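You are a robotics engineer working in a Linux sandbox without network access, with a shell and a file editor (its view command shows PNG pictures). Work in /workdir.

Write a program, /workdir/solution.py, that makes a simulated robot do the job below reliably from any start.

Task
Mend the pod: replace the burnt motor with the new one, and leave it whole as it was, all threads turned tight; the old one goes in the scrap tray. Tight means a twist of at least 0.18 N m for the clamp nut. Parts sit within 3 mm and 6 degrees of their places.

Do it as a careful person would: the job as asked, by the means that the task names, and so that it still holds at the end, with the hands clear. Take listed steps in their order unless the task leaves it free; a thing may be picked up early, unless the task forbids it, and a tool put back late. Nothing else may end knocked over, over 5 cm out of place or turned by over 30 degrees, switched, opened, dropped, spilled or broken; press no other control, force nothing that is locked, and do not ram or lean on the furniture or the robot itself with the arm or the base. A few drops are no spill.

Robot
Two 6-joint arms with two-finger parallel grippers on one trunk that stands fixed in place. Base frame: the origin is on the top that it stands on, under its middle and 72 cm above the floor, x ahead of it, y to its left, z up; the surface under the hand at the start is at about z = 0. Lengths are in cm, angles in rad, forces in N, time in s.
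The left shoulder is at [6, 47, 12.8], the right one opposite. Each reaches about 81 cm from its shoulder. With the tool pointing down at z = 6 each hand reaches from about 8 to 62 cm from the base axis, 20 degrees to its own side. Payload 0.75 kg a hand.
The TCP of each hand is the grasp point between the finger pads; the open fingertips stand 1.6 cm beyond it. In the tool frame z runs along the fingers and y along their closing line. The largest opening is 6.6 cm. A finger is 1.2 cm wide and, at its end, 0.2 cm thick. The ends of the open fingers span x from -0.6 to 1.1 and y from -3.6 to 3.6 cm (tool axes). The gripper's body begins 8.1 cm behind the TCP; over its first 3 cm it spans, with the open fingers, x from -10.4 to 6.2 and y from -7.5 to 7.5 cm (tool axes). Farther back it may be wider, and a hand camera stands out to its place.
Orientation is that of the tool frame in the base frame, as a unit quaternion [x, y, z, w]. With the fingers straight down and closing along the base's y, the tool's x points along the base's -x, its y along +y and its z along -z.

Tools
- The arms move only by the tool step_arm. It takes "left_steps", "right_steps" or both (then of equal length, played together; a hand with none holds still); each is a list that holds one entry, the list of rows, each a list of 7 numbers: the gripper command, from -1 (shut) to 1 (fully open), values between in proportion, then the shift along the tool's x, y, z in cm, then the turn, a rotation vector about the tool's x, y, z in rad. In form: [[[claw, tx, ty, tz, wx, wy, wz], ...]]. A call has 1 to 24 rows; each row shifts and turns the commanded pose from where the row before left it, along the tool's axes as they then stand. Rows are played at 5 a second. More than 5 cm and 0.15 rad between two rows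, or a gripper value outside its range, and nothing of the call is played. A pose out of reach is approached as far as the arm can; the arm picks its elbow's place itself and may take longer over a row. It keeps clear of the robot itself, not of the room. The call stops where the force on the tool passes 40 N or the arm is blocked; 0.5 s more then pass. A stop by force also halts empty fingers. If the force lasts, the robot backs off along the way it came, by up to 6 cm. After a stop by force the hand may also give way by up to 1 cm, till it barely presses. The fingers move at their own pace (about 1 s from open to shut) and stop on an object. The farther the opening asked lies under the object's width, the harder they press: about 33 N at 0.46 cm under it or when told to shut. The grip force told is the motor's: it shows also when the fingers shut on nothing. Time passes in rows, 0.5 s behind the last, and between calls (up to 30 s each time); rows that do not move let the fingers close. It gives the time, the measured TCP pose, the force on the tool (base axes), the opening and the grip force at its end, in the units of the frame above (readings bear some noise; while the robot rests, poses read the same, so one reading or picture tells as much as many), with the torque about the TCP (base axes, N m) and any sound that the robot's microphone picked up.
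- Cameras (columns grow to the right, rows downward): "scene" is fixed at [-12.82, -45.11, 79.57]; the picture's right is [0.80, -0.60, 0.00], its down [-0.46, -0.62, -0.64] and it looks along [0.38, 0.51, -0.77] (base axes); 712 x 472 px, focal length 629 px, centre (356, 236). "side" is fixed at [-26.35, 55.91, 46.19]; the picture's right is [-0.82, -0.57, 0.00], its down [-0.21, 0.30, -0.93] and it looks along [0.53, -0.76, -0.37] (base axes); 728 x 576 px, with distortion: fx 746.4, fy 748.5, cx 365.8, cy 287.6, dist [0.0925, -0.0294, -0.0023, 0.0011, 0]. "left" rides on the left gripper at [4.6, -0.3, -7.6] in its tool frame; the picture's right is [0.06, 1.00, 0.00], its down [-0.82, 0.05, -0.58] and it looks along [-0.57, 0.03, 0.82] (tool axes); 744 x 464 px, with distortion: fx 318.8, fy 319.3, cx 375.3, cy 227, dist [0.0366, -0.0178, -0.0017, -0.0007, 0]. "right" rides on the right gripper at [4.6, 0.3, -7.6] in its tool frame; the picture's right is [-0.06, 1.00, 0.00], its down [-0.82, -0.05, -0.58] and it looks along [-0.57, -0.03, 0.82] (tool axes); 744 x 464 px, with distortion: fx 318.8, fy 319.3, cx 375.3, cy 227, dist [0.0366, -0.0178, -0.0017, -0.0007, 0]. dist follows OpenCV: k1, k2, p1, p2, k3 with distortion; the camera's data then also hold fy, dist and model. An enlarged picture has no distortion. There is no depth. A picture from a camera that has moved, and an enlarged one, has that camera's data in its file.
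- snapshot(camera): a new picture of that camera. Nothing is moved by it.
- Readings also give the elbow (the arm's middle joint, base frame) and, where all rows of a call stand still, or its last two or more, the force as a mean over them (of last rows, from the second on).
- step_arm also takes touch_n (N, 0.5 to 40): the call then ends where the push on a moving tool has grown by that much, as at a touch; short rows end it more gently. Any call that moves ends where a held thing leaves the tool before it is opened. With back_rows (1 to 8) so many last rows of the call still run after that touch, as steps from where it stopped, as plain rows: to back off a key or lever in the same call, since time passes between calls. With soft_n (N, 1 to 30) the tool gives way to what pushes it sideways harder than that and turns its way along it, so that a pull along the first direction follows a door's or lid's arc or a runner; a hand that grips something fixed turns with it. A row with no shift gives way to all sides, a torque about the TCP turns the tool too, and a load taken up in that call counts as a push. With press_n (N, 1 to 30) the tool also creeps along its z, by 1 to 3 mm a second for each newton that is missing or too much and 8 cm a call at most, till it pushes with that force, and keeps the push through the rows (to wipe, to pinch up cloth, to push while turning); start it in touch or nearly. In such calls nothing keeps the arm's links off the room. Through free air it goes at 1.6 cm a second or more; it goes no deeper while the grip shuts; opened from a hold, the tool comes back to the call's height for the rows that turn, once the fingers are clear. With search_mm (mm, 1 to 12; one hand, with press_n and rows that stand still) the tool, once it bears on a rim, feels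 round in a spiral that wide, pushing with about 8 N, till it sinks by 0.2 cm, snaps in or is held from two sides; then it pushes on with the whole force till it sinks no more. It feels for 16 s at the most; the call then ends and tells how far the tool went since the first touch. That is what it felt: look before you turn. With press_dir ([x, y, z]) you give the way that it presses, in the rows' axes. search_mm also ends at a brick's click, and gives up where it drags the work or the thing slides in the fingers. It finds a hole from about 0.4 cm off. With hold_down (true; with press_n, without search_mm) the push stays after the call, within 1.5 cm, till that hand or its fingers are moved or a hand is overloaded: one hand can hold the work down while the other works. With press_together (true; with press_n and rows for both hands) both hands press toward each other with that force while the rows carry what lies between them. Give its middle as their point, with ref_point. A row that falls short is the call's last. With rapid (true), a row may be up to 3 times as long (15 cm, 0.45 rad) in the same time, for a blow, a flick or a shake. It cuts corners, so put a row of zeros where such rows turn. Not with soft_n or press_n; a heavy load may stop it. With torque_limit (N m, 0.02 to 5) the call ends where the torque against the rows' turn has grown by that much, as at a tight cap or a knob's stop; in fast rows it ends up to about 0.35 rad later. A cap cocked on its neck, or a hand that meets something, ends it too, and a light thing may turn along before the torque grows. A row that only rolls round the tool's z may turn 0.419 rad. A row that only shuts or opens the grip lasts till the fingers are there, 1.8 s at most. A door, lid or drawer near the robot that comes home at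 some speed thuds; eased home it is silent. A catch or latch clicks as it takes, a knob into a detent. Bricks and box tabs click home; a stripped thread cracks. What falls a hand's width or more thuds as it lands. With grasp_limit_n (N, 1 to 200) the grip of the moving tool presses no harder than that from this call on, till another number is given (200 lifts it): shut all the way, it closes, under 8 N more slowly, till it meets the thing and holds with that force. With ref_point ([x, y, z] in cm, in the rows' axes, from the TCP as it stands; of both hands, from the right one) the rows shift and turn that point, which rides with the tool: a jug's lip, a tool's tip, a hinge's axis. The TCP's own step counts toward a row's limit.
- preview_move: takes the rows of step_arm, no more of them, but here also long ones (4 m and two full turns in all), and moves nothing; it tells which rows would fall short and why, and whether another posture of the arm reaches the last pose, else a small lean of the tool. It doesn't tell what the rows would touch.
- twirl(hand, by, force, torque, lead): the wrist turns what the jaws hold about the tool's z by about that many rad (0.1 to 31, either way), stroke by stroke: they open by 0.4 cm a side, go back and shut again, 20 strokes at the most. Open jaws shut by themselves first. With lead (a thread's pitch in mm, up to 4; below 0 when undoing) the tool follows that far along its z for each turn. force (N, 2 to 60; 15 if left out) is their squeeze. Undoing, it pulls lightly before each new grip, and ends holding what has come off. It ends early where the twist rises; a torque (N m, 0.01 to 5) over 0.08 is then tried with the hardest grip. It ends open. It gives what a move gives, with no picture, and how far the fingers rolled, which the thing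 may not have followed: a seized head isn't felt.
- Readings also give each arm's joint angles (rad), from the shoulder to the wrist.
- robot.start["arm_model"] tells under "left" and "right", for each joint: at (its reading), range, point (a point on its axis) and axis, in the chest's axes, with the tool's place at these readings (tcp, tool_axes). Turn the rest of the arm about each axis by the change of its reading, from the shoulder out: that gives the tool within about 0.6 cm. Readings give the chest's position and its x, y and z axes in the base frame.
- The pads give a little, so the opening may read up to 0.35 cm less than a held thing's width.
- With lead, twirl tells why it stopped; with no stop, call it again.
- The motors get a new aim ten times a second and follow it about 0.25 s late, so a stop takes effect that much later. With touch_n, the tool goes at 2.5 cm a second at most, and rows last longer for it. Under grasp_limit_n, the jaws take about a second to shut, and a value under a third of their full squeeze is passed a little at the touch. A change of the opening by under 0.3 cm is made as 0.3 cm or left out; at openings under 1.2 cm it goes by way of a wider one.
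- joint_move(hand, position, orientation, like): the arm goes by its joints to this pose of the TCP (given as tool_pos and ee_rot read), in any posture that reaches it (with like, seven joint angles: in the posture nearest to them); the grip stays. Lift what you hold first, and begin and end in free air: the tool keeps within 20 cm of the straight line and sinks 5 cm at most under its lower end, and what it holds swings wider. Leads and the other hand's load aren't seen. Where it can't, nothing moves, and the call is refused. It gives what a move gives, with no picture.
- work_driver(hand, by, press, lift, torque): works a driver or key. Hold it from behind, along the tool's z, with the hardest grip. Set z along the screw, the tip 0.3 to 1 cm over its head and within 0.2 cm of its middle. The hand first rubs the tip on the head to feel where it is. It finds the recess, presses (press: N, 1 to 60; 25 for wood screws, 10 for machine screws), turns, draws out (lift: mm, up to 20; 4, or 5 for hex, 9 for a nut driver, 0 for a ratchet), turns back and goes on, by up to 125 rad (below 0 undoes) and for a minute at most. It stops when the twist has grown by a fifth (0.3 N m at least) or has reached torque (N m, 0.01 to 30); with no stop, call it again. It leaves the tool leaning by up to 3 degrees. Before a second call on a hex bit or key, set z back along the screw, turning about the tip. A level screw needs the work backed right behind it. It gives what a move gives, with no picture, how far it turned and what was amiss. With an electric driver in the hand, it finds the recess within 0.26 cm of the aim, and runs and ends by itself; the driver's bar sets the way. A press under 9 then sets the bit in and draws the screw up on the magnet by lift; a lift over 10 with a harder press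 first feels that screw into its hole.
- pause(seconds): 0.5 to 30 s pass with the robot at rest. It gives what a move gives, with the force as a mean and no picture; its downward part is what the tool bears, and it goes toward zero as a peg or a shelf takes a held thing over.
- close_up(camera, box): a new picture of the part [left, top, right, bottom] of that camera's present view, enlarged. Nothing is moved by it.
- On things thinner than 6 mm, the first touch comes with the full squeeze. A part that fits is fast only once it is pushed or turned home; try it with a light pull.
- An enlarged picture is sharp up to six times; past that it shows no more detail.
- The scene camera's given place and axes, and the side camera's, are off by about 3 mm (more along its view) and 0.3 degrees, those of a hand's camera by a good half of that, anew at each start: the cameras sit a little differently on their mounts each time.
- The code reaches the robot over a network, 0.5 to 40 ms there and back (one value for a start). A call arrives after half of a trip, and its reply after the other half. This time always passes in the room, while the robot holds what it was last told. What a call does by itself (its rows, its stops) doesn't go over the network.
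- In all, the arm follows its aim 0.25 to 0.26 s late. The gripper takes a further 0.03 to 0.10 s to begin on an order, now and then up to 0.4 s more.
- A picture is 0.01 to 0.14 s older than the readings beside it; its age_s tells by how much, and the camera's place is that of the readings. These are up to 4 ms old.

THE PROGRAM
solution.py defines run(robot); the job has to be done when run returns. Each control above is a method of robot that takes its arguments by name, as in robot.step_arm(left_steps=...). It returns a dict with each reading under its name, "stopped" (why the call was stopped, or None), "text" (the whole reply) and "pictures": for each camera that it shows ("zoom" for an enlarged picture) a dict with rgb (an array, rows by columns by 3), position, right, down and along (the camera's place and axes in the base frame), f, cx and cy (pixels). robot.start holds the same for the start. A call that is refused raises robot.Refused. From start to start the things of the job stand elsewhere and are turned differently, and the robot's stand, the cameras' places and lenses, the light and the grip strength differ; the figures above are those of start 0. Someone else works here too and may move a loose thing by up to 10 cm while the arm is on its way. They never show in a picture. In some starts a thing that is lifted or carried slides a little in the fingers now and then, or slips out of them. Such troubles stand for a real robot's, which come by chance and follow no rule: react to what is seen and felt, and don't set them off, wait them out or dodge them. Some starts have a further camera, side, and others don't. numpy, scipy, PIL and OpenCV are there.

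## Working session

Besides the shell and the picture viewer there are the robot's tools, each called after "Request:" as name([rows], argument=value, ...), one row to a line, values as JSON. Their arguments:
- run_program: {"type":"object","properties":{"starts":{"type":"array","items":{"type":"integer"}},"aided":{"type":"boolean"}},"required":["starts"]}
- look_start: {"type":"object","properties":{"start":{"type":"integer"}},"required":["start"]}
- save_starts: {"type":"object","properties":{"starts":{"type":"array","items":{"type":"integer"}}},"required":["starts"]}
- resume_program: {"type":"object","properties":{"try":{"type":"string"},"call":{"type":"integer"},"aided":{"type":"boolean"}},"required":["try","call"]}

Start 0 reads:
time_s: 0.0
left_tool_pos: [34.55, 7.95, 24.3]
left_ee_rot: [0.0, 1.0, 0.006, -0.004]
left_contact_force: [0.1, 0.2, 0.0]
left_wrist_torque: [0.02, 0.0, -0.02]
left_grip_width: 6.59
left_grip_force: 0.1
left_joint angles: [0.939, 0.508, 0.0, 0.787, 0.0, 1.861, 0.939]
left_elbow: [17.7, 31.01, 36.11]
right_tool_pos: [33.61, -24.94, 24.52]
right_ee_rot: [-0.001, 1.0, -0.004, -0.004]
right_contact_force: [0.8, 0.9, -0.6]
right_wrist_torque: [-0.01, -0.05, -0.01]
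right_grip_width: 6.59
right_grip_force: 0.0
right_joint angles: [0.674, -0.01, 0.0, 1.527, -0.002, 1.637, 0.672]
right_elbow: [10.4, -43.5, 42.91]
chest position: [-0.01, -0.01, 12.78]
chest axes: [[1.0, 0.0, 0.0], [0.0, 1.0, 0.0], [0.0, 0.0, 1.0]]
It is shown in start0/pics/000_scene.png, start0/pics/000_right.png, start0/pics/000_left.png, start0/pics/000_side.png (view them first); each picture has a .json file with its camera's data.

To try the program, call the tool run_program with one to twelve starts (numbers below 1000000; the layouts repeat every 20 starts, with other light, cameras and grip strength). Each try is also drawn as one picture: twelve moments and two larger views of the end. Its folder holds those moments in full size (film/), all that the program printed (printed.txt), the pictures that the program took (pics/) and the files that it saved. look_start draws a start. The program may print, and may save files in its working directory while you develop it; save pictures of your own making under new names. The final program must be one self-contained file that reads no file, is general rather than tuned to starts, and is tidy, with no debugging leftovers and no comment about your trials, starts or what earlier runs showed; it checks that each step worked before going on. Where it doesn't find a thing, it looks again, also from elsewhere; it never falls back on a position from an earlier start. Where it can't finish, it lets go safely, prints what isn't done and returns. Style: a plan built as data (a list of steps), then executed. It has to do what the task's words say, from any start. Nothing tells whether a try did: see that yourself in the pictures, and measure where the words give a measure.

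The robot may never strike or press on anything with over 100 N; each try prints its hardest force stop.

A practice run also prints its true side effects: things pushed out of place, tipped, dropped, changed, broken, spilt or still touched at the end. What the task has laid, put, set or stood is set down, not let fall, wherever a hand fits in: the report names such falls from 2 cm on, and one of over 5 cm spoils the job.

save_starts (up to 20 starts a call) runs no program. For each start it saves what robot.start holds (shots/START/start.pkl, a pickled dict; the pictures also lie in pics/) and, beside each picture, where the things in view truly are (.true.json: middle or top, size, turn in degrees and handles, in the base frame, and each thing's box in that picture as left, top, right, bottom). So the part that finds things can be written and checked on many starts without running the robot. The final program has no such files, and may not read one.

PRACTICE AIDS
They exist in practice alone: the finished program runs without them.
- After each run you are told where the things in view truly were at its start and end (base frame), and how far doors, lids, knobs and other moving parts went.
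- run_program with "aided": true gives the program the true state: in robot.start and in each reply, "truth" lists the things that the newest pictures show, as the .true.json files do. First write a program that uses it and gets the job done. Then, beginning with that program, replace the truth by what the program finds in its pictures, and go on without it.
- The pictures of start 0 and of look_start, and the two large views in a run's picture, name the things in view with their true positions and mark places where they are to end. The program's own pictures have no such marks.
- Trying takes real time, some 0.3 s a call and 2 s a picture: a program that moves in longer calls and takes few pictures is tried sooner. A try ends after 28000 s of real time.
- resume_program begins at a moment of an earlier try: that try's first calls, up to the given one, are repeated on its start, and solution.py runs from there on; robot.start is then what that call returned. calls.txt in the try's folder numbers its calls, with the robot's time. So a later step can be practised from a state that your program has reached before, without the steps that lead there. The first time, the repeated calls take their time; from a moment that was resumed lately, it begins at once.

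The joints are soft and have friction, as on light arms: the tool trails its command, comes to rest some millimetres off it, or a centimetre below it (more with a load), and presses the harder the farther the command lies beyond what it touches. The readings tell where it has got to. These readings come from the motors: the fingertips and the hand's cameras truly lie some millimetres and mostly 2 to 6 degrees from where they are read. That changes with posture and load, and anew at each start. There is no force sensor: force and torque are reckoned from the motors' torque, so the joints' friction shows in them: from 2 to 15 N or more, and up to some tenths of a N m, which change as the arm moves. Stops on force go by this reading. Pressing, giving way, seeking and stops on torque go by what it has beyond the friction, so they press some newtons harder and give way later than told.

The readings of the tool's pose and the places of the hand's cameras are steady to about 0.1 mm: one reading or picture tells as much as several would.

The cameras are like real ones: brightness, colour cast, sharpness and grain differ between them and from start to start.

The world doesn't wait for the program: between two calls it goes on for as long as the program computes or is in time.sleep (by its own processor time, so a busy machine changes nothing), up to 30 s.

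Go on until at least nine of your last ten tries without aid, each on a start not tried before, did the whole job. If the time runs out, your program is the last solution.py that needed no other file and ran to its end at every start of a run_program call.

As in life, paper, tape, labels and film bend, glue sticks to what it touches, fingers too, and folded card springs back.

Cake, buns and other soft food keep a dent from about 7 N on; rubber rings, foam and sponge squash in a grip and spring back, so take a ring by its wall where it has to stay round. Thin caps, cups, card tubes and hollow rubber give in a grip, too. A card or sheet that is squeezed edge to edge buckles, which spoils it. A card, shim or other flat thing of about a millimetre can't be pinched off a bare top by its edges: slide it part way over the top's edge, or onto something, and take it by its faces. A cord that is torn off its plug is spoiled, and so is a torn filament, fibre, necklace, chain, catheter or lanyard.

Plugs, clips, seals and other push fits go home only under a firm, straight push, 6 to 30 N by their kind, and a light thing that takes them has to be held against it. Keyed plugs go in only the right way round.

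```bash
cd /workdir; ls -laR . | head -60; nproc; free -g; python3 -c "import numpy, scipy, cv2, PIL; print(numpy.__version__, scipy.__version__, cv2.__version__, PIL.__version__)"
```

```text
.:
total 16
drwxr-xr-x  4 agent agent 4096 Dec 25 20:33 .
drwxr-xr-x 22 root  root  4096 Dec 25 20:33 ..
drwxr-xr-x  2 agent agent 4096 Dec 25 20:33 pics
drwxr-xr-x  3 agent agent 4096 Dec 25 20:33 start0

./pics:
total 8
drwxr-xr-x 2 agent agent 4096 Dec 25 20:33 .
drwxr-xr-x 4 agent agent 4096 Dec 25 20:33 ..

./start0:
total 12
drwxr-xr-x 3 agent agent 4096 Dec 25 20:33 .
drwxr-xr-x 4 agent agent 4096 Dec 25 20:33 ..
drwxr-xr-x 2 agent agent 4096 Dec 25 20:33 pics

./start0/pics:
total 1976
drwxr-xr-x 2 agent agent   4096 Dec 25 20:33 .
drwxr-xr-x 3 agent agent   4096 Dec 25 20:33 ..
-rw-r--r-- 1 agent agent    272 Jan  1  1970 000_left.json
-rw-r--r-- 1 agent agent 427233 Jan  1  1970 000_left.png
-rw-r--r-- 1 agent agent    277 Jan  1  1970 000_right.json
-rw-r--r-- 1 agent agent 453420 Jan  1  1970 000_right.png
-rw-r--r-- 1 agent agent    196 Jan  1  1970 000_scene.json
-rw-r--r-- 1 agent agent 540771 Jan  1  1970 000_scene.png
-rw-r--r-- 1 agent agent    275 Jan  1  1970 000_side.json
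-rw-r--r-- 1 agent agent 567804 Jan  1  1970 000_side.png
2
               total        used        free      shared  buff/cache   available
Mem:               3           0           3           0           0           3
Swap:              0           0           0
2.3.5 1.16.1 4.12.0 12.3.0
```

View /workdir/start0/pics/000_scene.png

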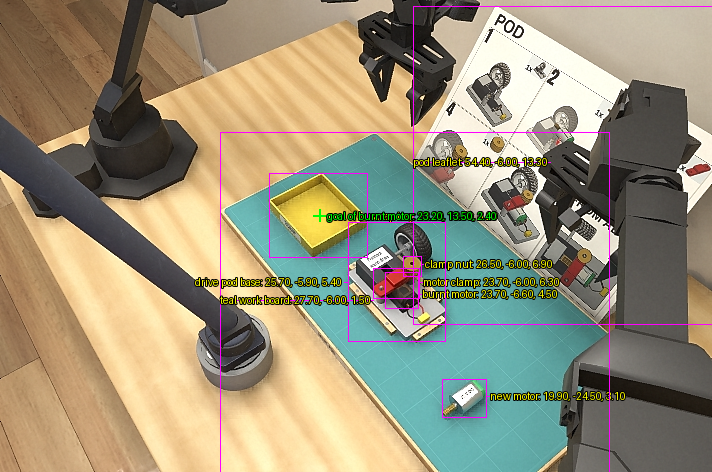

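View /workdir/start0/pics/000_right.png

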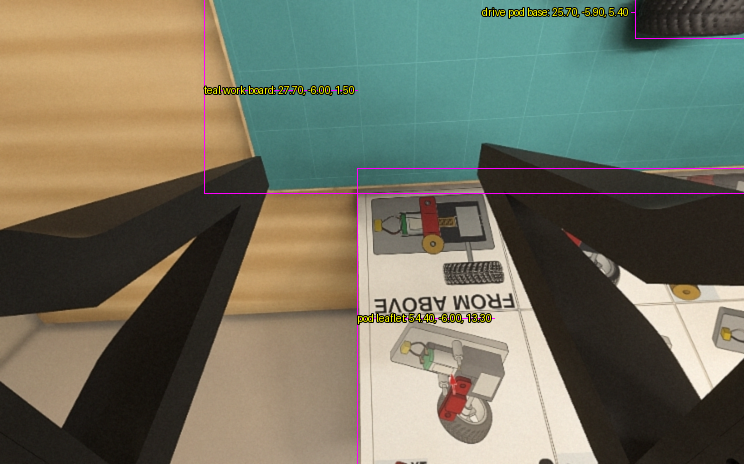

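View /workdir/start0/pics/000_left.png

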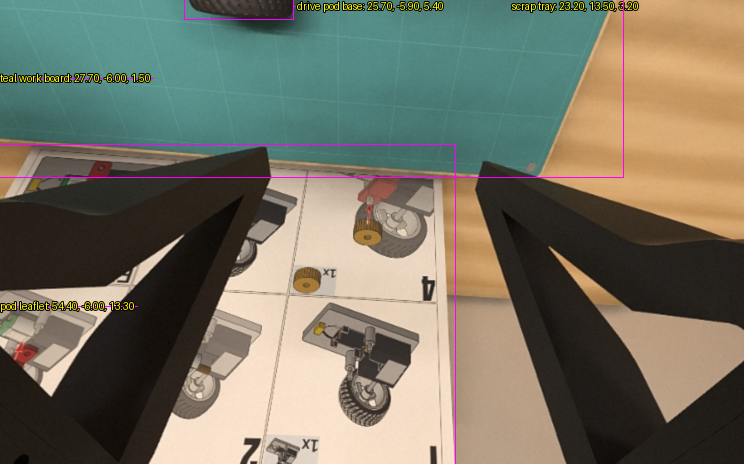

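View /workdir/start0/pics/000_side.png

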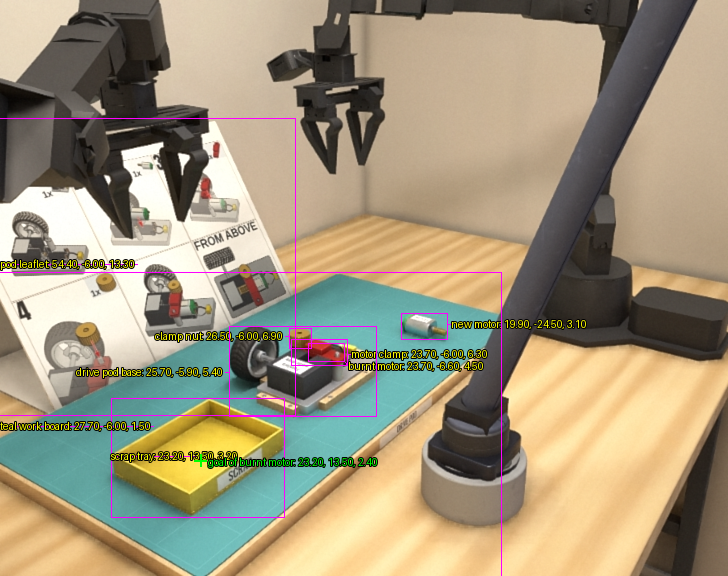

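Request:
save_starts(starts=[0,1,2,3,4,5,6,7,8,9,10,11,12,13,14,15,16,17,18,19])

```text
shots/0: start.pkl, pics/000_scene.true.json, pics/000_right.true.json, pics/000_left.true.json, pics/000_side.true.json
shots/1: start.pkl, pics/000_scene.true.json, pics/000_right.true.json, pics/000_left.true.json, pics/000_side.true.json
shots/2: start.pkl, pics/000_scene.true.json, pics/000_right.true.json, pics/000_left.true.json, pics/000_side.true.json
shots/3: start.pkl, pics/000_scene.true.json, pics/000_right.true.json, pics/000_left.true.json, pics/000_side.true.json
shots/4: start.pkl, pics/000_scene.true.json, pics/000_right.true.json, pics/000_left.true.json, pics/000_side.true.json
shots/5: start.pkl, pics/000_scene.true.json, pics/000_right.true.json, pics/000_left.true.json, pics/000_side.true.json
shots/6: start.pkl, pics/000_scene.true.json, pics/000_right.true.json, pics/000_left.true.json, pics/000_side.true.json
shots/7: start.pkl, pics/000_scene.true.json, pics/000_right.true.json, pics/000_left.true.json, pics/000_side.true.json
shots/8: start.pkl, pics/000_scene.true.json, pics/000_right.true.json, pics/000_left.true.json, pics/000_side.true.json
shots/9: start.pkl, pics/000_scene.true.json, pics/000_right.true.json, pics/000_left.true.json, pics/000_side.true.json
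shots/10: start.pkl, pics/000_scene.true.json, pics/000_right.true.json, pics/000_left.true.json, pics/000_side.true.json
shots/11: start.pkl, pics/000_scene.true.json, pics/000_right.true.json, pics/000_left.true.json, pics/000_side.true.json
shots/12: start.pkl, pics/000_scene.true.json, pics/000_right.true.json, pics/000_left.true.json, pics/000_side.true.json
shots/13: start.pkl, pics/000_scene.true.json, pics/000_right.true.json, pics/000_left.true.json, pics/000_side.true.json
shots/14: start.pkl, pics/000_scene.true.json, pics/000_right.true.json, pics/000_left.true.json, pics/000_side.true.json
shots/15: start.pkl, pics/000_scene.true.json, pics/000_right.true.json, pics/000_left.true.json, pics/000_side.true.json
shots/16: start.pkl, pics/000_scene.true.json, pics/000_right.true.json, pics/000_left.true.json, pics/000_side.true.json
shots/17: start.pkl, pics/000_scene.true.json, pics/000_right.true.json, pics/000_left.true.json, pics/000_side.true.json
shots/18: start.pkl, pics/000_scene.true.json, pics/000_right.true.json, pics/000_left.true.json, pics/000_side.true.json
shots/19: start.pkl, pics/000_scene.true.json, pics/000_right.true.json, pics/000_left.true.json, pics/000_side.true.json
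```

```bash
cd /workdir; cat start0/pics/*.json; ls -R shots | head -40
```

```text
{"position": [30.01, 7.65, 31.95], "right": [-0.0601, 0.9981, 0.012], "down": [0.8217, 0.0427, 0.5683], "along": [0.5667, 0.044, -0.8227], "f": 318.8, "cx": 375.3, "cy": 227.0, "fy": 319.3, "dist": [0.0366, -0.0178, -0.0017, -0.0007, 0], "model": "radial", "age_s": 0.036}{"position": [29.02, -24.62, 32.16], "right": [0.0587, 0.9982, -0.0095], "down": [0.8216, -0.0429, 0.5685], "along": [0.5671, -0.0412, -0.8227], "f": 318.8, "cx": 375.3, "cy": 227.0, "fy": 319.3, "dist": [0.0366, -0.0178, -0.0017, -0.0007, 0], "model": "radial", "age_s": 0.04}{"position": [-12.82, -45.11, 79.57], "right": [0.8021, -0.5972, 0.0], "down": [-0.4597, -0.6174, -0.6383], "along": [0.3812, 0.512, -0.7698], "f": 628.9, "cx": 356.0, "cy": 236.0, "age_s": 0.024}{"position": [-26.35, 55.91, 46.19], "right": [-0.822, -0.5694, 0.0], "down": [-0.2112, 0.3049, -0.9287], "along": [0.5288, -0.7634, -0.3709], "f": 746.4, "cx": 365.8, "cy": 287.6, "fy": 748.5, "dist": [0.0925, -0.0294, -0.0023, 0.0011, 0], "model": "radial", "age_s": 0.022}shots:
0
1
10
11
12
13
14
15
16
17
18
19
2
3
4
5
6
7
8
9

shots/0:
pics
start.pkl

shots/0/pics:
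000_left.json
000_left.png
000_left.true.json
000_right.json
000_right.png
000_right.true.json
000_scene.json
000_scene.png
000_scene.true.json
000_side.json
000_side.png
000_side.true.json
```

```bash
cd /workdir; cat shots/0/pics/000_scene.true.json; echo; python3 -c "
import pickle
s=pickle.load(open('shots/0/start.pkl','rb'))
for k,v in s.items():
    if k=='pictures':
        for c,p in v.items():
            print(c,{a:(b if a!='rgb' else b.shape) for a,b in p.items()})
    else: print(k,repr(v))
"
```

```text
{"time_s": 0.0, "things": [{"name": "new motor", "centre": [19.9, -24.5, 3.1], "size": [6.6, 2.8, 2.2], "yaw": 0.0, "tilt": 0, "foot_top_z": [2.0, 4.2], "box": [442, 379, 486, 417]}, {"name": "motor clamp", "centre": [23.7, -6.0, 6.3], "size": [2.0, 7.4, 1.4], "yaw": -90.0, "tilt": 0, "foot_top_z": [5.6, 7.0], "box": [373, 268, 419, 298]}, {"name": "clamp nut", "centre": [26.5, -6.0, 6.9], "size": [2.6, 2.6, 1.5], "yaw": -90.0, "tilt": 0, "foot_top_z": [6.2, 7.7], "box": [403, 256, 421, 276]}, {"name": "burnt motor", "centre": [23.7, -6.6, 4.5], "size": [6.6, 2.8, 2.2], "yaw": -90.0, "tilt": 0, "foot_top_z": [3.4, 5.6], "box": [385, 272, 418, 308]}, {"name": "scrap tray", "top": [23.2, 13.5, 2.4], "size": [11.8, 9.8], "yaw": -90.0}, {"name": "scrap tray", "centre": [23.2, 13.5, 3.2], "size": [12.6, 10.6, 2.4], "yaw": -90.0, "tilt": 0, "foot_top_z": [2.0, 4.4], "box": [269, 173, 367, 257]}, {"name": "drive pod base", "centre": [25.7, -5.9, 5.4], "size": [14.3, 11.6, 6.7], "yaw": -90.0, "tilt": 0, "foot_top_z": [2.0, 8.7], "box": [348, 222, 445, 341]}, {"name": "teal work board", "centre": [27.7, -6.0, 1.5], "size": [62.0, 33.0, 3.0], "yaw": -90.0, "tilt": 0, "foot_top_z": [0.0, 3.0], "box": [220, 132, 609, 472]}, {"name": "pod leaflet", "centre": [54.4, -6.0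, 13.3], "size": [42.0, 19.3, 26.5], "yaw": -90.0, "tilt": 0, "foot_top_z": [0.0, 26.5], "box": [413, 6, 712, 324]}]}
stopped None
text 'time_s: 0.0\nleft_tool_pos: [34.55, 7.95, 24.3]\nleft_ee_rot: [0.0, 1.0, 0.006, -0.004]\nleft_contact_force: [0.1, 0.2, 0.0]\nleft_wrist_torque: [0.02, 0.0, -0.02]\nleft_grip_width: 6.59\nleft_grip_force: 0.1\nleft_joint angles: [0.939, 0.508, 0.0, 0.787, 0.0, 1.861, 0.939]\nleft_elbow: [17.7, 31.01, 36.11]\nright_tool_pos: [33.61, -24.94, 24.52]\nright_ee_rot: [-0.001, 1.0, -0.004, -0.004]\nright_contact_force: [0.8, 0.9, -0.6]\nright_wrist_torque: [-0.01, -0.05, -0.01]\nright_grip_width: 6.59\nright_grip_force: 0.0\nright_joint angles: [0.674, -0.01, 0.0, 1.527, -0.002, 1.637, 0.672]\nright_elbow: [10.4, -43.5, 42.91]\nchest position: [-0.01, -0.01, 12.78]\nchest axes: [[1.0, 0.0, 0.0], [0.0, 1.0, 0.0], [0.0, 0.0, 1.0]]'
time_s 0.0
left_tool_pos [34.55, 7.95, 24.3]
left_ee_rot [0.0, 1.0, 0.006, -0.004]
left_contact_force [0.1, 0.2, 0.0]
left_wrist_torque [0.02, 0.0, -0.02]
left_grip_width 6.59
left_grip_force 0.1
left_joint angles [0.939, 0.508, 0.0, 0.787, 0.0, 1.861, 0.939]
left_elbow [17.7, 31.01, 36.11]
right_tool_pos [33.61, -24.94, 24.52]
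right_ee_rot [-0.001, 1.0, -0.004, -0.004]
right_contact_force [0.8, 0.9, -0.6]
right_wrist_torque [-0.01, -0.05, -0.01]
right_grip_width 6.59
right_grip_force 0.0
right_joint angles [0.674, -0.01, 0.0, 1.527, -0.002, 1.637, 0.672]
right_elbow [10.4, -43.5, 42.91]
chest position [-0.01, -0.01, 12.78]
chest axes [[1.0, 0.0, 0.0], [0.0, 1.0, 0.0], [0.0, 0.0, 1.0]]
scene {'position': array([-12.82, -45.11,  79.57]), 'right': array([ 0.8021, -0.5972,  0.    ]), 'down': array([-0.4597, -0.6174, -0.6383]), 'along': array([ 0.3812,  0.512 , -0.7698]), 'f': 628.9, 'cx': 356.0, 'cy': 236.0, 'age_s': 0.024, 'rgb': (472, 712, 3)}
right {'position': array([ 29.02, -24.62,  32.16]), 'right': array([ 0.0587,  0.9982, -0.0095]), 'down': array([ 0.8216, -0.0429,  0.5685]), 'along': array([ 0.5671, -0.0412, -0.8227]), 'f': 318.8, 'cx': 375.3, 'cy': 227.0, 'fy': 319.3, 'dist': array([ 0.0366, -0.0178, -0.0017, -0.0007,  0.    ]), 'model': 'radial', 'age_s': 0.04, 'rgb': (464, 744, 3)}
left {'position': array([30.01,  7.65, 31.95]), 'right': array([-0.0601,  0.9981,  0.012 ]), 'down': array([0.8217, 0.0427, 0.5683]), 'along': array([ 0.5667,  0.044 , -0.8227]), 'f': 318.8, 'cx': 375.3, 'cy': 227.0, 'fy': 319.3, 'dist': array([ 0.0366, -0.0178, -0.0017, -0.0007,  0.    ]), 'model': 'radial', 'age_s': 0.036, 'rgb': (464, 744, 3)}
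side {'position': array([-26.35,  55.91,  46.19]), 'right': array([-0.822 , -0.5694,  0.    ]), 'down': array([-0.2112,  0.3049, -0.9287]), 'along': array([ 0.5288, -0.7634, -0.3709]), 'f': 746.4, 'cx': 365.8, 'cy': 287.6, 'fy': 748.5, 'dist': array([ 0.0925, -0.0294, -0.0023,  0.0011,  0.    ]), 'model': 'radial', 'age_s': 0.022, 'rgb': (576, 728, 3)}
arm_model {'left': {'at': [0.93951, 0.50841, 0.0, 0.78714, 0.00017, 1.86122, 0.93881], 'range': [[-3.05433, 3.05433], [-1.81514, 1.22173], [0.0, 0.0], [0.03491, 3.10669], [-3.05433, 3.05433], [-1.8326, 2.19911], [-3.05433, 3.05433]], 'point': [[6.0, 47.0, -4.8], [6.0, 47.0, 0.0], [6.0, 47.0, 0.0], [17.69, 31.01, 23.31], [29.05, 15.47, 28.75], [34.73, 7.71, 31.47], [34.63, 7.83, 20.99]], 'axis': [[0.0, 0.0, -1.0], [0.8073, 0.5902, 0.0], [0.0, 0.0, 0.0], [0.8073, 0.5902, 0.0], [-0.5679, 0.7769, -0.2719], [0.8073, 0.5901, -0.0001], [0.009, -0.0121, 0.9999]], 'slides': [False, False, False, False, False, False, False], 'tcp': [34.55, 7.95, 11.5], 'tool_axes': [[-1.0, 0.0, 0.0082], [0.0001, 0.9999, 0.0121], [-0.0082, 0.0121, -0.9999]]}, 'right': {'at': [0.67457, -0.01082, 0.0, 1.52751, -0.00105, 1.63694, 0.67248], 'range': [[-3.05433, 3.05433], [-1.81514, 1.22173], [0.0, 0.0], [0.03491, 3.10669], [-3.05433, 3.05433], [-1.8326, 2.19911], [-3.05433, 3.05433]], 'point': [[6.0, -47.0, -4.8], [6.0, -47.0, 0.0], [6.0, -47.0, 0.0], [10.4, -43.49, 30.07], [25.99, -31.01, 31.15], [33.79, -24.78, 31.69], [33.7, -24.86, 21.22]], 'axis': [[0.0, 0.0, 1.0], [-0.6245, 0.781, 0.0], [0.0, 0.0, 0.0], [-0.6245, 0.781, 0.0], [0.7798, 0.6236, 0.0542], [-0.6245, 0.781, -0.001], [-0.0087, -0.0082, -0.9999]], 'slides': [False, False, False, False, False, False, False], 'tcp': [33.62, -24.94, 11.72], 'tool_axes': [[-1.0, -0.0011, 0.0079], [-0.0012, 1.0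, -0.0082], [-0.0079, -0.0082, -0.9999]]}}
```

```bash
cd /workdir; mkdir -p w; python3 -c "
import cv2, numpy as np
for part in range(2):
  ims=[cv2.imread(f'shots/{i}/pics/000_scene.png') for i in range(part*10,part*10+10)]
  print([i.shape for i in ims])
ims=[cv2.resize(cv2.imread(f'shots/{i}/pics/000_scene.png'),(500,340),interpolation=cv2.INTER_AREA) for i in range(20)]
for i,im in enumerate(ims): cv2.putText(im,str(i),(5,25),0,0.9,(0,0,255),2)
cv2.imwrite('w/all.png',np.vstack([np.hstack(ims[r*4:r*4+4]) for r in range(5)]))
"; ls shots/*/pics/000_side.png | wc -l
```

```text
[(472, 712, 3), (472, 712, 3), (472, 712, 3), (472, 712, 3), (472, 712, 3), (472, 712, 3), (472, 712, 3), (472, 712, 3), (472, 712, 3), (472, 712, 3)]
[(472, 712, 3), (472, 712, 3), (472, 712, 3), (472, 712, 3), (472, 712, 3), (472, 712, 3), (472, 712, 3), (472, 712, 3), (472, 712, 3), (472, 712, 3)]
20
```

View /workdir/w/all.png

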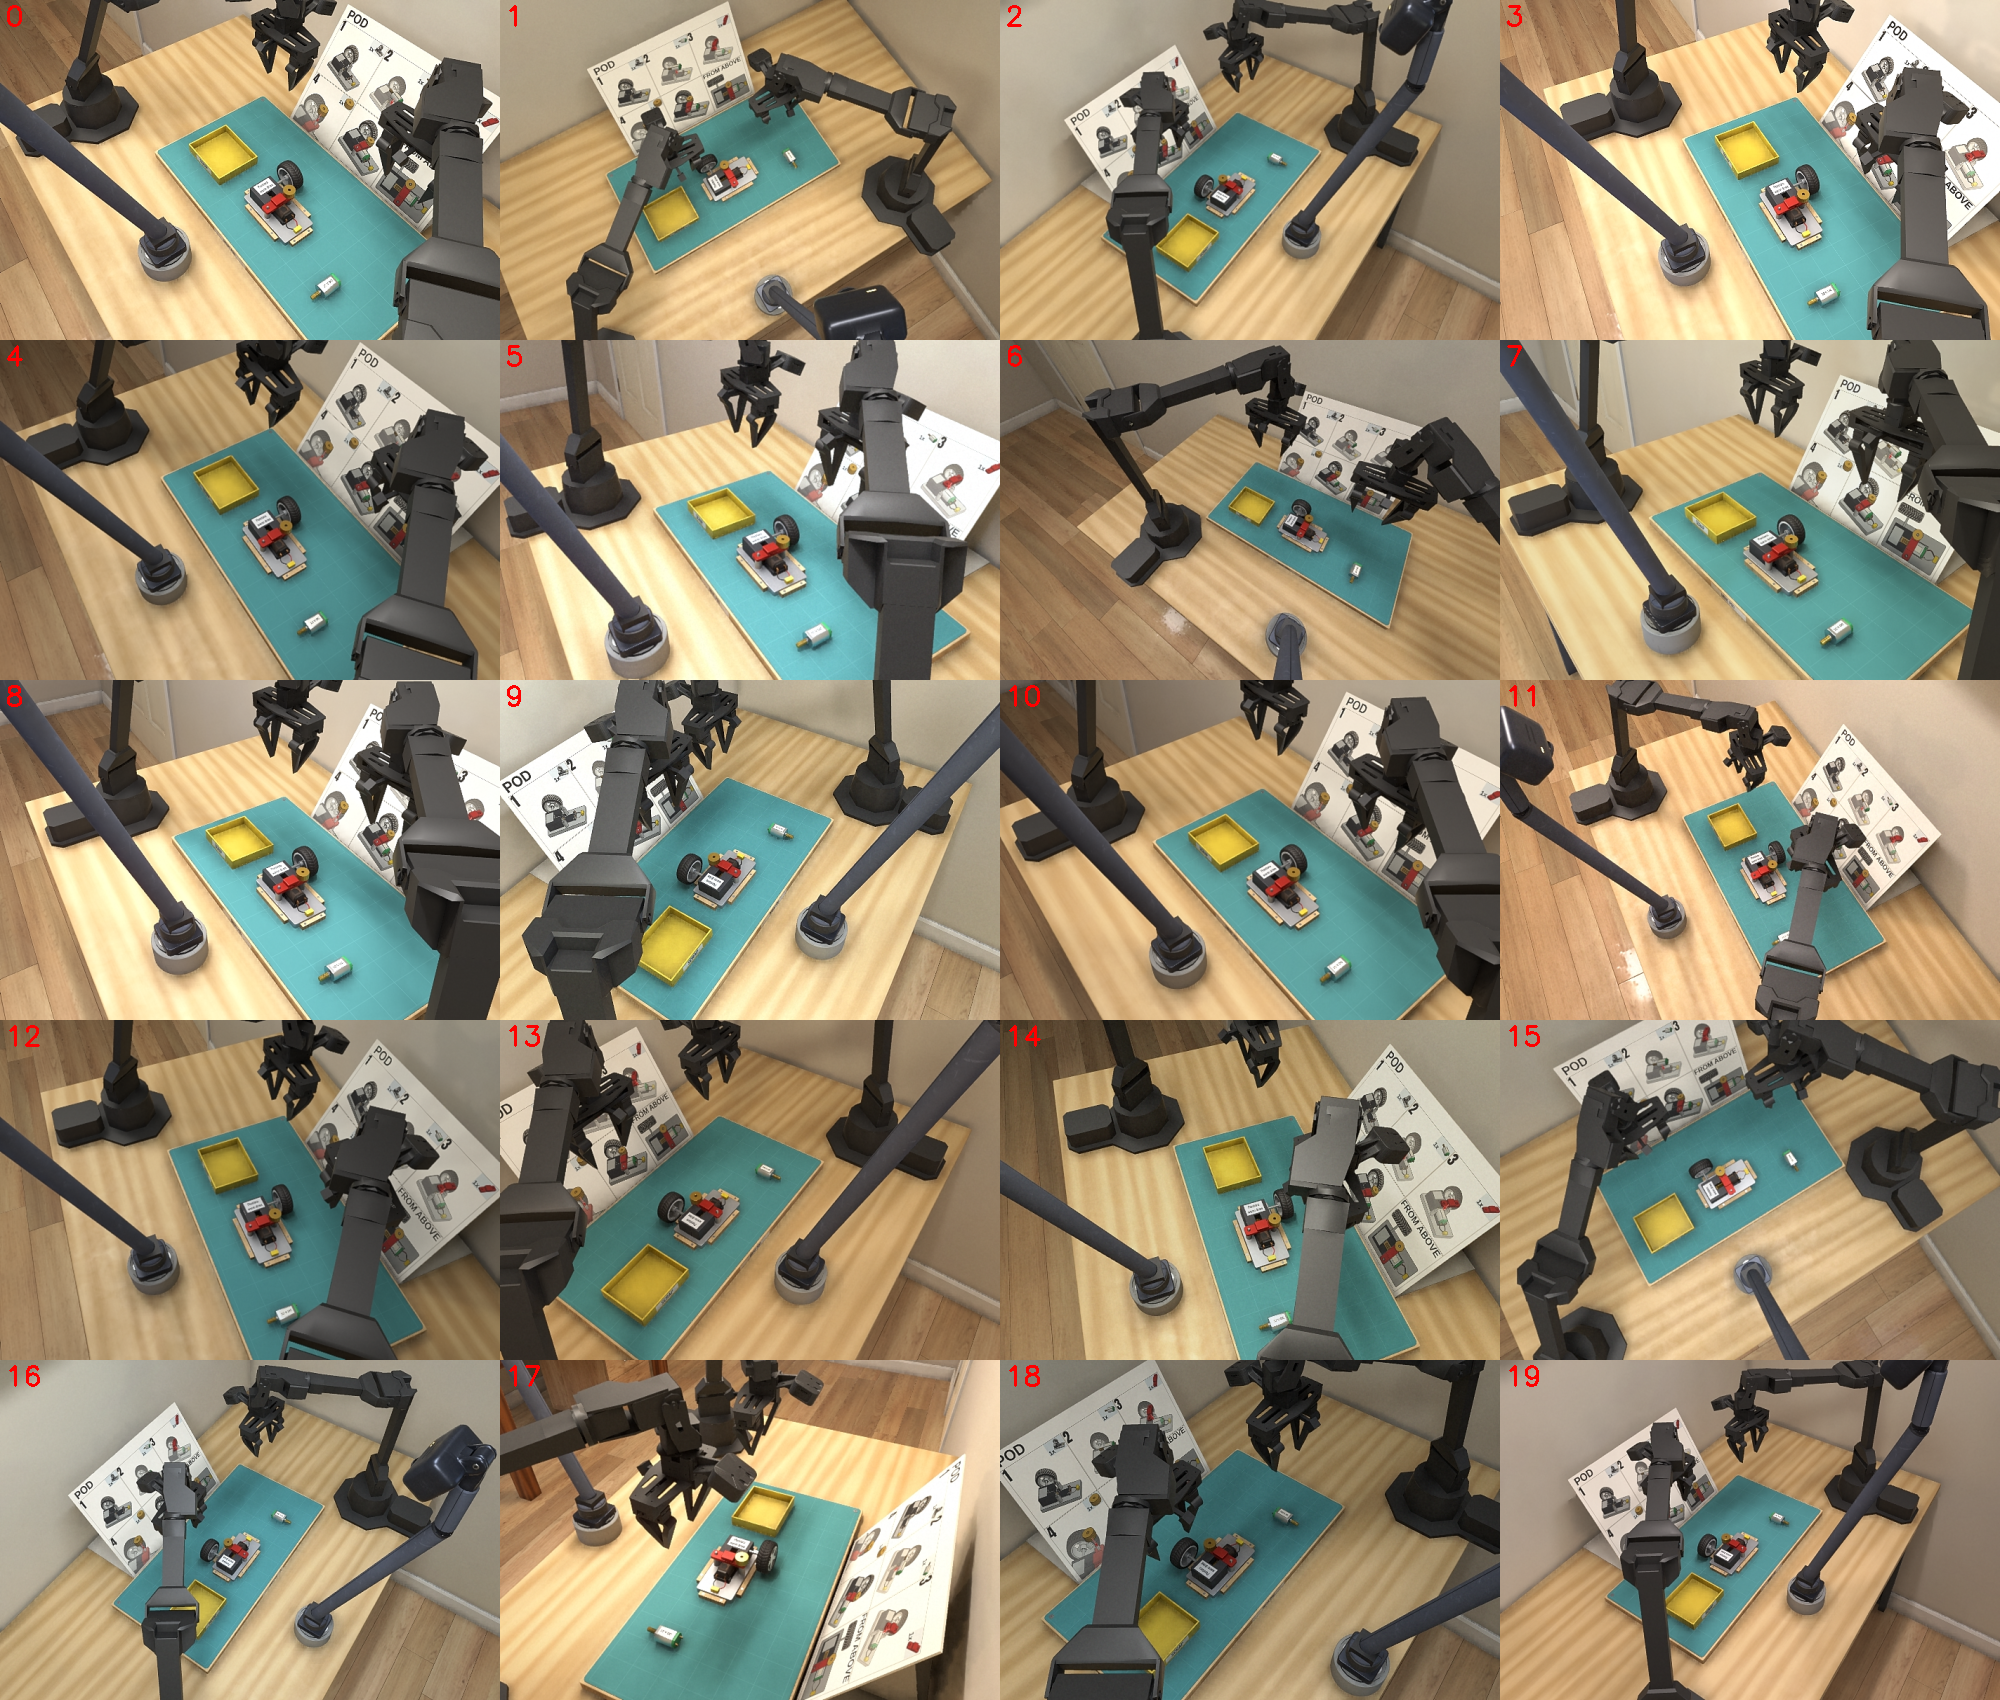

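```bash
cd /workdir; python3 -c "
import json,pickle
for i in range(20):
    s=pickle.load(open(f'shots/{i}/start.pkl','rb'))
    th={}
    for c in ['scene','side','left','right']:
        for t in json.load(open(f'shots/{i}/pics/000_{c}.true.json'))['things']:
            if 'centre' in t: th[t['name']]=t
    print(i, s['left_tool_pos'], s['right_tool_pos'], s['pictures']['scene']['position'],s['pictures']['scene']['f'], s['pictures']['side']['position'])
    print('   ',' | '.join(f\"{k[:9]} {t['centre']} {t['yaw']}\" for k,t in sorted(th.items())))
"
```

```text
0 [34.55, 7.95, 24.3] [33.61, -24.94, 24.52] [-12.82 -45.11  79.57] 628.9 [-26.35  55.91  46.19]
    burnt mot [23.7, -6.6, 4.5] -90.0 | clamp nut [26.5, -6.0, 6.9] -90.0 | drive pod [25.7, -5.9, 5.4] -90.0 | motor cla [23.7, -6.0, 6.3] -90.0 | new motor [19.9, -24.5, 3.1] 0.0 | pod leafl [54.4, -6.0, 13.3] -90.0 | scrap tra [23.2, 13.5, 3.2] -90.0 | teal work [27.7, -6.0, 1.5] -90.0
1 [34.72, 7.22, 24.32] [35.55, -22.09, 24.5] [ -7.66  12.3  127.69] 648.4 [-24.37 -56.99  42.42]
    burnt mot [33.7, -6.6, 4.5] -90.0 | clamp nut [36.5, -6.0, 6.9] -90.0 | drive pod [35.7, -5.9, 5.4] -90.0 | motor cla [33.7, -6.0, 6.3] -90.0 | new motor [29.9, -24.5, 3.1] 0.0 | pod leafl [64.7, -6.3, 13.3] -90.0 | scrap tra [33.2, 13.5, 3.2] -90.0 | teal work [37.7, -6.0, 1.5] -90.0
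2 [33.27, 12.15, 24.38] [30.95, -17.27, 28.32] [-28.67  66.11 101.71] 648.4 [-26.44  64.06  36.77]
    burnt mot [23.7, -1.6, 4.5] -90.0 | clamp nut [26.5, -1.0, 6.9] -90.0 | drive pod [25.7, -0.9, 5.4] -90.0 | motor cla [23.7, -1.0, 6.3] -90.0 | new motor [19.9, -19.5, 3.1] 0.0 | pod leafl [54.4, -1.0, 13.3] -90.0 | scrap tra [23.2, 18.5, 3.2] -90.0 | teal work [27.7, -1.0, 1.5] -90.0
3 [32.07, 15.14, 24.43] [32.15, -14.88, 24.37] [ -7.17 -42.22  80.88] 622.6 [-24.42  61.65  47.84]
    burnt mot [23.7, -1.6, 4.5] -90.0 | clamp nut [26.5, -1.0, 6.9] -90.0 | drive pod [25.7, -0.9, 5.4] -90.0 | motor cla [23.7, -1.0, 6.3] -90.0 | new motor [19.9, -19.5, 3.1] 0.0 | pod leafl [54.4, -1.0, 13.3] -90.0 | scrap tra [23.2, 18.5, 3.2] -90.0 | teal work [27.7, -1.0, 1.5] -90.0
4 [28.31, 6.62, 27.98] [34.21, -24.12, 24.52] [ -8.21 -45.12  81.89] 616.2 [-26.74  55.2   47.07]
    burnt mot [23.7, -6.6, 4.5] -90.0 | clamp nut [26.5, -6.0, 6.9] -90.0 | drive pod [25.7, -5.9, 5.4] -90.0 | motor cla [23.7, -6.0, 6.3] -90.0 | new motor [19.9, -24.5, 3.1] 0.0 | pod leafl [54.4, -6.0, 13.3] -90.0 | scrap tra [23.2, 13.5, 3.2] -90.0 | teal work [27.7, -6.0, 1.5] -90.0
5 [31.23, 16.7, 24.47] [34.77, -6.96, 24.29] [ -9.08 -51.18  62.86] 644.1 [ 2.22 78.7  45.21]
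    burnt mot [28.7, 3.4, 4.5] -90.0 | clamp nut [31.5, 4.0, 6.9] -90.0 | drive pod [30.7, 4.2, 5.4] -90.0 | motor cla [28.7, 4.0, 6.3] -90.0 | new motor [24.9, -14.5, 3.1] 0.0 | pod leafl [59.4, 4.0, 13.3] -90.0 | scrap tra [28.2, 23.5, 3.2] -90.0 | teal work [32.7, 4.0, 1.5] -90.0
6 [33.18, 25.48, 26.77] [28.83, -3.33, 24.31] [-9.95  3.92 65.77] 309.3 [15.5   6.74 99.28]
    burnt mot [28.7, 8.4, 4.5] -90.0 | clamp nut [31.5, 9.0, 6.9] -90.0 | drive pod [30.7, 9.2, 5.4] -90.0 | motor cla [28.7, 9.0, 6.3] -90.0 | new motor [24.9, -9.5, 3.1] 0.0 | pod leafl [59.4, 9.0, 13.3] -90.0 | scrap tra [28.2, 28.5, 3.2] -90.0 | teal work [32.7, 9.0, 1.5] -90.0
7 [32.45, 14.21, 24.45] [32.36, -14.48, 24.51] [-22.57 -50.54  62.54] 648.4 [-15.76  69.69  40.75]
    burnt mot [23.7, -1.6, 4.5] -90.0 | clamp nut [26.5, -1.0, 6.9] -90.0 | drive pod [25.7, -0.9, 5.4] -90.0 | motor cla [23.7, -1.0, 6.3] -90.0 | new motor [19.9, -19.5, 3.1] 0.0 | pod leafl [54.4, -1.0, 13.3] -90.0 | scrap tra [23.2, 18.5, 3.2] -90.0 | teal work [27.7, -1.0, 1.5] -90.0
8 [27.56, 9.16, 27.54] [32.74, -13.51, 24.47] [-15.93 -51.22  67.57] 635.5 [-27.26  62.52  40.01]
    burnt mot [23.7, -1.6, 4.5] -90.0 | clamp nut [26.5, -1.0, 6.9] -90.0 | drive pod [25.7, -0.9, 5.4] -90.0 | motor cla [23.7, -1.0, 6.3] -90.0 | new motor [19.9, -19.5, 3.1] 0.0 | pod leafl [54.4, -1.0, 13.3] -90.0 | scrap tra [23.2, 18.5, 3.2] -90.0 | teal work [27.7, -1.0, 1.5] -90.0
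9 [26.8, 11.24, 29.56] [33.18, -12.48, 24.39] [-13.1   48.63  75.5 ] 614.0 [-44.32  93.66  42.96]
    burnt mot [23.7, -1.6, 4.5] -90.0 | clamp nut [26.5, -1.0, 6.9] -90.0 | drive pod [25.7, -0.9, 5.4] -90.0 | motor cla [23.7, -1.0, 6.3] -90.0 | new motor [19.9, -19.5, 3.1] 0.0 | pod leafl [54.4, -1.0, 13.3] -90.0 | scrap tra [23.2, 18.5, 3.2] -90.0 | teal work [27.7, -1.0, 1.5] -90.0
10 [32.44, 14.32, 27.42] [32.14, -14.79, 24.46] [-18.15 -43.98  73.12] 648.4 [-34.04  53.65  46.88]
    burnt mot [23.7, -1.6, 4.5] -90.0 | clamp nut [26.5, -1.0, 6.9] -90.0 | drive pod [25.7, -0.9, 5.4] -90.0 | motor cla [23.7, -1.0, 6.3] -90.0 | new motor [19.9, -19.5, 3.1] 0.0 | pod leafl [54.4, -1.0, 13.3] -90.0 | scrap tra [23.2, 18.5, 3.2] -90.0 | teal work [27.7, -1.0, 1.5] -90.0
11 [31.66, 15.9, 24.48] [31.37, -16.55, 24.47] [ -3.73 -57.34 114.26] 648.4 [-23.2  -56.49  44.89]
    burnt mot [28.7, -1.6, 4.5] -90.0 | clamp nut [31.5, -1.0, 6.9] -90.0 | drive pod [30.7, -0.9, 5.4] -90.0 | motor cla [28.7, -1.0, 6.3] -90.0 | new motor [24.9, -19.5, 3.1] 0.0 | pod leafl [59.4, -1.0, 13.3] -90.0 | scrap tra [28.2, 18.5, 3.2] -90.0 | teal work [32.7, -1.0, 1.5] -90.0
12 [33.52, 11.54, 24.38] [31.46, -16.36, 24.47] [  2.19 -45.55  81.83] 616.2 [-37.42  93.11  58.58]
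    burnt mot [23.7, -1.6, 4.5] -90.0 | clamp nut [26.5, -1.0, 6.9] -90.0 | drive pod [25.7, -0.9, 5.4] -90.0 | motor cla [23.7, -1.0, 6.3] -90.0 | new motor [19.9, -19.5, 3.1] 0.0 | pod leafl [54.4, -1.0, 13.3] -90.0 | scrap tra [23.2, 18.5, 3.2] -90.0 | teal work [27.7, -1.0, 1.5] -90.0
13 [33.39, 11.96, 26.5] [31.51, -16.1, 24.49] [-18.08  44.41  75.69] 617.1 [-29.2  -57.52  39.8 ]
    burnt mot [23.7, -1.6, 4.5] -90.0 | clamp nut [26.5, -1.0, 6.9] -90.0 | drive pod [25.7, -0.9, 5.4] -90.0 | motor cla [23.7, -1.0, 6.3] -90.0 | new motor [19.9, -19.5, 3.1] 0.0 | pod leafl [54.4, -1.0, 13.3] -90.0 | scrap tra [23.2, 18.5, 3.2] -90.0 | teal work [27.7, -1.0, 1.5] -90.0
14 [27.97, 21.77, 31.96] [27.82, -8.19, 27.77] [  6.47 -38.74  84.24] 613.9 [-29.76  64.88  41.76]
    burnt mot [23.7, 3.4, 4.5] -90.0 | clamp nut [26.5, 4.0, 6.9] -90.0 | drive pod [25.7, 4.1, 5.4] -90.0 | motor cla [23.7, 4.0, 6.3] -90.0 | new motor [19.9, -14.5, 3.1] 0.0 | pod leafl [54.4, 4.0, 13.3] -90.0 | scrap tra [23.2, 23.5, 3.2] -90.0 | teal work [27.7, 4.0, 1.5] -90.0
15 [35.11, 5.04, 24.32] [27.05, -22.86, 32.26] [ 3.67 -1.03 98.28] 505.9 [-23.38 -61.37  52.89]
    burnt mot [23.7, -6.6, 4.5] -90.0 | clamp nut [26.5, -6.0, 6.9] -90.0 | drive pod [25.7, -5.9, 5.4] -90.0 | motor cla [23.7, -6.0, 6.3] -90.0 | new motor [19.9, -24.5, 3.1] 0.0 | pod leafl [54.4, -6.0, 13.3] -90.0 | scrap tra [23.2, 13.5, 3.2] -90.0 | teal work [27.7, -6.0, 1.5] -90.0
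16 [34.95, 5.96, 24.22] [33.08, -25.63, 27.97] [-14.26  50.43 113.7 ] 648.4 [-21.19  60.02  33.45]
    burnt mot [28.7, -6.6, 4.5] -90.0 | clamp nut [31.5, -6.0, 6.9] -90.0 | drive pod [30.7, -5.8, 5.4] -90.0 | motor cla [28.7, -6.0, 6.3] -90.0 | new motor [24.9, -24.5, 3.1] 0.0 | pod leafl [59.4, -6.0, 13.3] -90.0 | scrap tra [28.2, 13.5, 3.2] -90.0 | teal work [32.7, -6.0, 1.5] -90.0
17 [32.91, 13.13, 24.45] [32.58, -13.94, 24.45] [ 61.53 -54.2   67.19] 616.2 [ 4.11 11.91 94.99]
    burnt mot [33.7, -1.6, 4.5] -90.0 | clamp nut [36.5, -1.0, 6.9] -90.0 | drive pod [35.7, -0.9, 5.4] -90.0 | motor cla [33.7, -1.0, 6.3] -90.0 | new motor [29.9, -19.5, 3.1] 0.0 | pod leafl [64.4, -1.0, 13.3] -90.0 | scrap tra [33.2, 18.5, 3.2] -90.0 | teal work [37.7, -1.0, 1.5] -90.0
18 [33.36, 12.0, 24.37] [26.65, -11.33, 29.52] [-4.47 39.   81.69] 648.4 [ -9.41 -16.   126.54]
    burnt mot [33.7, -1.6, 4.5] -90.0 | clamp nut [36.5, -1.0, 6.9] -90.0 | drive pod [35.7, -0.8, 5.4] -90.0 | motor cla [33.7, -1.0, 6.3] -90.0 | new motor [29.9, -19.5, 3.1] 0.0 | pod leafl [64.4, -1.0, 13.3] -90.0 | scrap tra [33.2, 18.5, 3.2] -90.0 | teal work [37.7, -1.0, 1.5] -90.0
19 [33.89, 10.5, 24.45] [30.61, -17.86, 24.5] [-28.95  70.35  97.97] 648.4 [-32.7  -51.7   46.48]
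    burnt mot [23.7, -1.6, 4.5] -90.0 | clamp nut [26.5, -1.0, 6.9] -90.0 | drive pod [25.7, -0.9, 5.4] -90.0 | motor cla [23.7, -1.0, 6.3] -90.0 | new motor [19.9, -19.5, 3.1] 0.0 | pod leafl [54.4, -1.0, 13.3] -90.0 | scrap tra [23.2, 18.5, 3.2] -90.0 | teal work [27.7, -1.0, 1.5] -90.0
```

```bash
cd /workdir; cat > solution.py <<'EOF'
import numpy as np, cv2
from scipy.spatial.transform import Rotation as Rot

def save(name, pic):
    cv2.imwrite(name + '.png', pic['rgb'][:, :, ::-1])

def rows_to(p0, R0, p1, R1, g):
    n = int(max(np.linalg.norm(p1 - p0) / 3.0, (R0.inv() * R1).magnitude() / 0.14, 1)) + 1
    rv = (R0.inv() * R1).as_rotvec() / n
    rows = []
    R = R0
    for i in range(n):
        rows.append([g] + list(R.inv().apply((p1 - p0) / n)) + list(rv))
        R = R * Rot.from_rotvec(rv)
    return rows

def run(robot):
    s = robot.start
    st = {h: (np.array(s[h + '_tool_pos']), Rot.from_quat(s[h + '_ee_rot'])) for h in ('left', 'right')}
    down = Rot.from_quat([0, 1, 0, 0])
    def go(h, p, R, g=1):
        rows = rows_to(*st[h], np.array(p, float), R, g)
        for i in range(0, len(rows), 24):
            r = robot.step_arm(**{h + '_steps': [rows[i:i + 24]]})
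        st[h] = (np.array(p, float), R)
        print(h, p, r['text'], list(r['pictures']))
        return r
    go('left', [25, 30, 28], down)
    go('right', [20, -36, 28], down)
    save('leaf_scene', robot.close_up(camera='scene', box=[410, 0, 712, 330])['pictures']['zoom'])
    save('pod_scene', robot.close_up(camera='scene', box=[335, 215, 465, 345])['pictures']['zoom'])
    save('pod_side', robot.close_up(camera='side', box=[220, 310, 385, 425])['pictures']['zoom'])
    save('new_scene', robot.close_up(camera='scene', box=[410, 360, 520, 440])['pictures']['zoom'])
    save('new_side', robot.close_up(camera='side', box=[370, 290, 490, 370])['pictures']['zoom'])
    r = go('right', [32, -6, 22], Rot.from_euler('y', -0.55) * down)
    save('leaf_hand', robot.snapshot(camera='right')['pictures']['right'])
    r = go('right', [21, -6, 14], down)
    save('pod_hand', robot.snapshot(camera='right')['pictures']['right'])
    r = go('right', [24, -6, 14], Rot.from_euler('z', np.pi / 2) * down)
    save('pod_hand2', robot.snapshot(camera='right')['pictures']['right'])
    save('pod_hand2z', robot.close_up(camera='right', box=[250, 20, 500, 240])['pictures']['zoom'])
    r = go('right', [17, -24.5, 9], down)
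    save('new_hand', robot.snapshot(camera='right')['pictures']['right'])
EOF
```

```text
(no output)
```

Request:
run_program(starts=[0], aided=true)

```text
start 0: the program ran to its end; ended at 15 s after 16 calls; force stops 0; side effects: none; picture: runs/002_start0/film.png
truly, at the start (base frame, cm): new motor middle [19.9, -24.5, 3.1], turned 0.0 degrees; motor clamp middle [23.7, -6.0, 6.3], turned -90.0 degrees; clamp nut middle [26.5, -6.0, 6.9], turned -90.0 degrees; burnt motor middle [23.7, -6.6, 4.5], turned -90.0 degrees; scrap tray top [23.2, 13.5, 2.4], turned -90.0 degrees; scrap tray middle [23.2, 13.5, 3.2], turned -90.0 degrees; drive pod base middle [25.7, -5.9, 5.4], turned -90.0 degrees; teal work board middle [27.7, -6.0, 1.5], turned -90.0 degrees; pod leaflet middle [54.4, -6.0, 13.3], turned -90.0 degrees
truly, at the end (base frame, cm): new motor middle [19.9, -24.5, 3.1], turned 0.0 degrees; motor clamp middle [23.7, -6.0, 6.3], turned -90.0 degrees; clamp nut middle [26.5, -6.0, 6.9], turned -90.0 degrees; burnt motor middle [23.7, -6.6, 4.5], turned -90.0 degrees; scrap tray top [23.2, 13.5, 2.4], turned -90.0 degrees; drive pod base middle [25.7, -5.9, 5.4], turned -90.0 degrees; teal work board middle [27.7, -6.0, 1.5], turned -90.0 degrees; scrap tray middle [23.2, 13.5, 3.2], turned -90.0 degrees; pod leaflet middle [54.4, -6.0, 13.3], turned -90.0 degrees
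0.01, 12.78]
chest axes: [[1.0, 0.0, 0.0], [0.0, 1.0, 0.0], [0.0, 0.0, 1.0]] []
right [21, -6, 14] time_s: 8.9
left_tool_pos: [24.99, 29.68, 28.16]
left_ee_rot: [0.001, 1.0, -0.003, -0.001]
left_contact_force: [1.4, -1.6, 0.6]
left_wrist_torque: [0.0, -0.09, 0.04]
left_grip_width: 6.59
left_grip_force: 0.0
left_joint angles: [0.735, -0.325, 0.0, 1.728, 0.005, 1.737, 0.733]
left_elbow: [3.1, 49.61, 43.1]
right_tool_pos: [21.19, -5.85, 14.5]
right_ee_rot: [0.001, 1.0, 0.004, 0.009]
right_contact_force: [-0.2, 0.7, 2.3]
right_wrist_torque: [-0.12, 0.0, -0.01]
right_grip_width: 6.59
right_grip_force: 0.0
right_joint angles: [1.223, 0.284, 0.0, 1.47, -0.012, 1.375, 1.227]
right_elbow: [10.8, -33.7, 39.9]
right joints allow a turn about the tool's z of: [1.745, -4.189]
chest position: [-0.01, -0.01, 12.78]
chest axes: [[1.0, 0.0, 0.0], [0.0, 1.0, 0.0], [0.0, 0.0, 1.0]] []
right [24, -6, 14] time_s: 11.8
left_tool_pos: [24.99, 29.72, 28.17]
left_ee_rot: [0.001, 1.0, -0.003, -0.001]
left_contact_force: [1.6, -1.4, 0.2]
left_wrist_torque: [-0.04, -0.1, 0.0]
left_grip_width: 6.59
left_grip_force: 0.1
left_joint angles: [0.735, -0.325, 0.0, 1.73, 0.005, 1.737, 0.733]
left_elbow: [3.1, 49.61, 43.1]
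right_tool_pos: [23.94, -6.01, 14.12]
right_ee_rot: [-0.706, 0.708, -0.004, 0.001]
right_contact_force: [-1.6, -4.9, -1.4]
right_wrist_torque: [-0.01, -0.01, -0.04]
right_grip_width: 6.59
right_grip_force: 0.0
right_joint angles: [1.161, 0.325, 0.0, 1.421, -0.009, 1.396, -0.407]
right_elbow: [12.1, -32.99, 39.31]
right joints allow a turn about the tool's z of: [3.316, -2.618]
chest position: [-0.01, -0.01, 12.78]
chest axes: [[1.0, 0.0, 0.0], [0.0, 1.0, 0.0], [0.0, 0.0, 1.0]] []
right [17, -24.5, 9] time_s: 14.9
left_tool_pos: [24.97, 29.74, 28.17]
left_ee_rot: [0.001, 1.0, -0.003, -0.001]
left_contact_force: [2.0, -0.6, 0.1]
left_wrist_torque: [-0.03, -0.06, 0.03]
left_grip_width: 6.59
left_grip_force: 0.1
left_joint angles: [0.735, -0.326, 0.0, 1.73, 0.005, 1.737, 0.733]
left_elbow: [3.0, 49.72, 43.11]
right_tool_pos: [17.21, -24.23, 8.83]
right_ee_rot: [-0.005, 1.0, -0.006, 0.001]
right_contact_force: [1.7, 3.6, 0.0]
right_wrist_torque: [-0.09, 0.01, 0.04]
right_grip_width: 6.59
right_grip_force: 0.0
right_joint angles: [1.119, -0.216, 0.0, 2.293, -0.009, 1.075, 1.114]
right_elbow: [5.72, -47.51, 43.41]
right joints allow a turn about the tool's z of: [1.92, -4.189]
chest position: [-0.01, -0.01, 12.78]
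chest axes: [[1.0, 0.0, 0.0], [0.0, 1.0, 0.0], [0.0, 0.0, 1.0]] []
```

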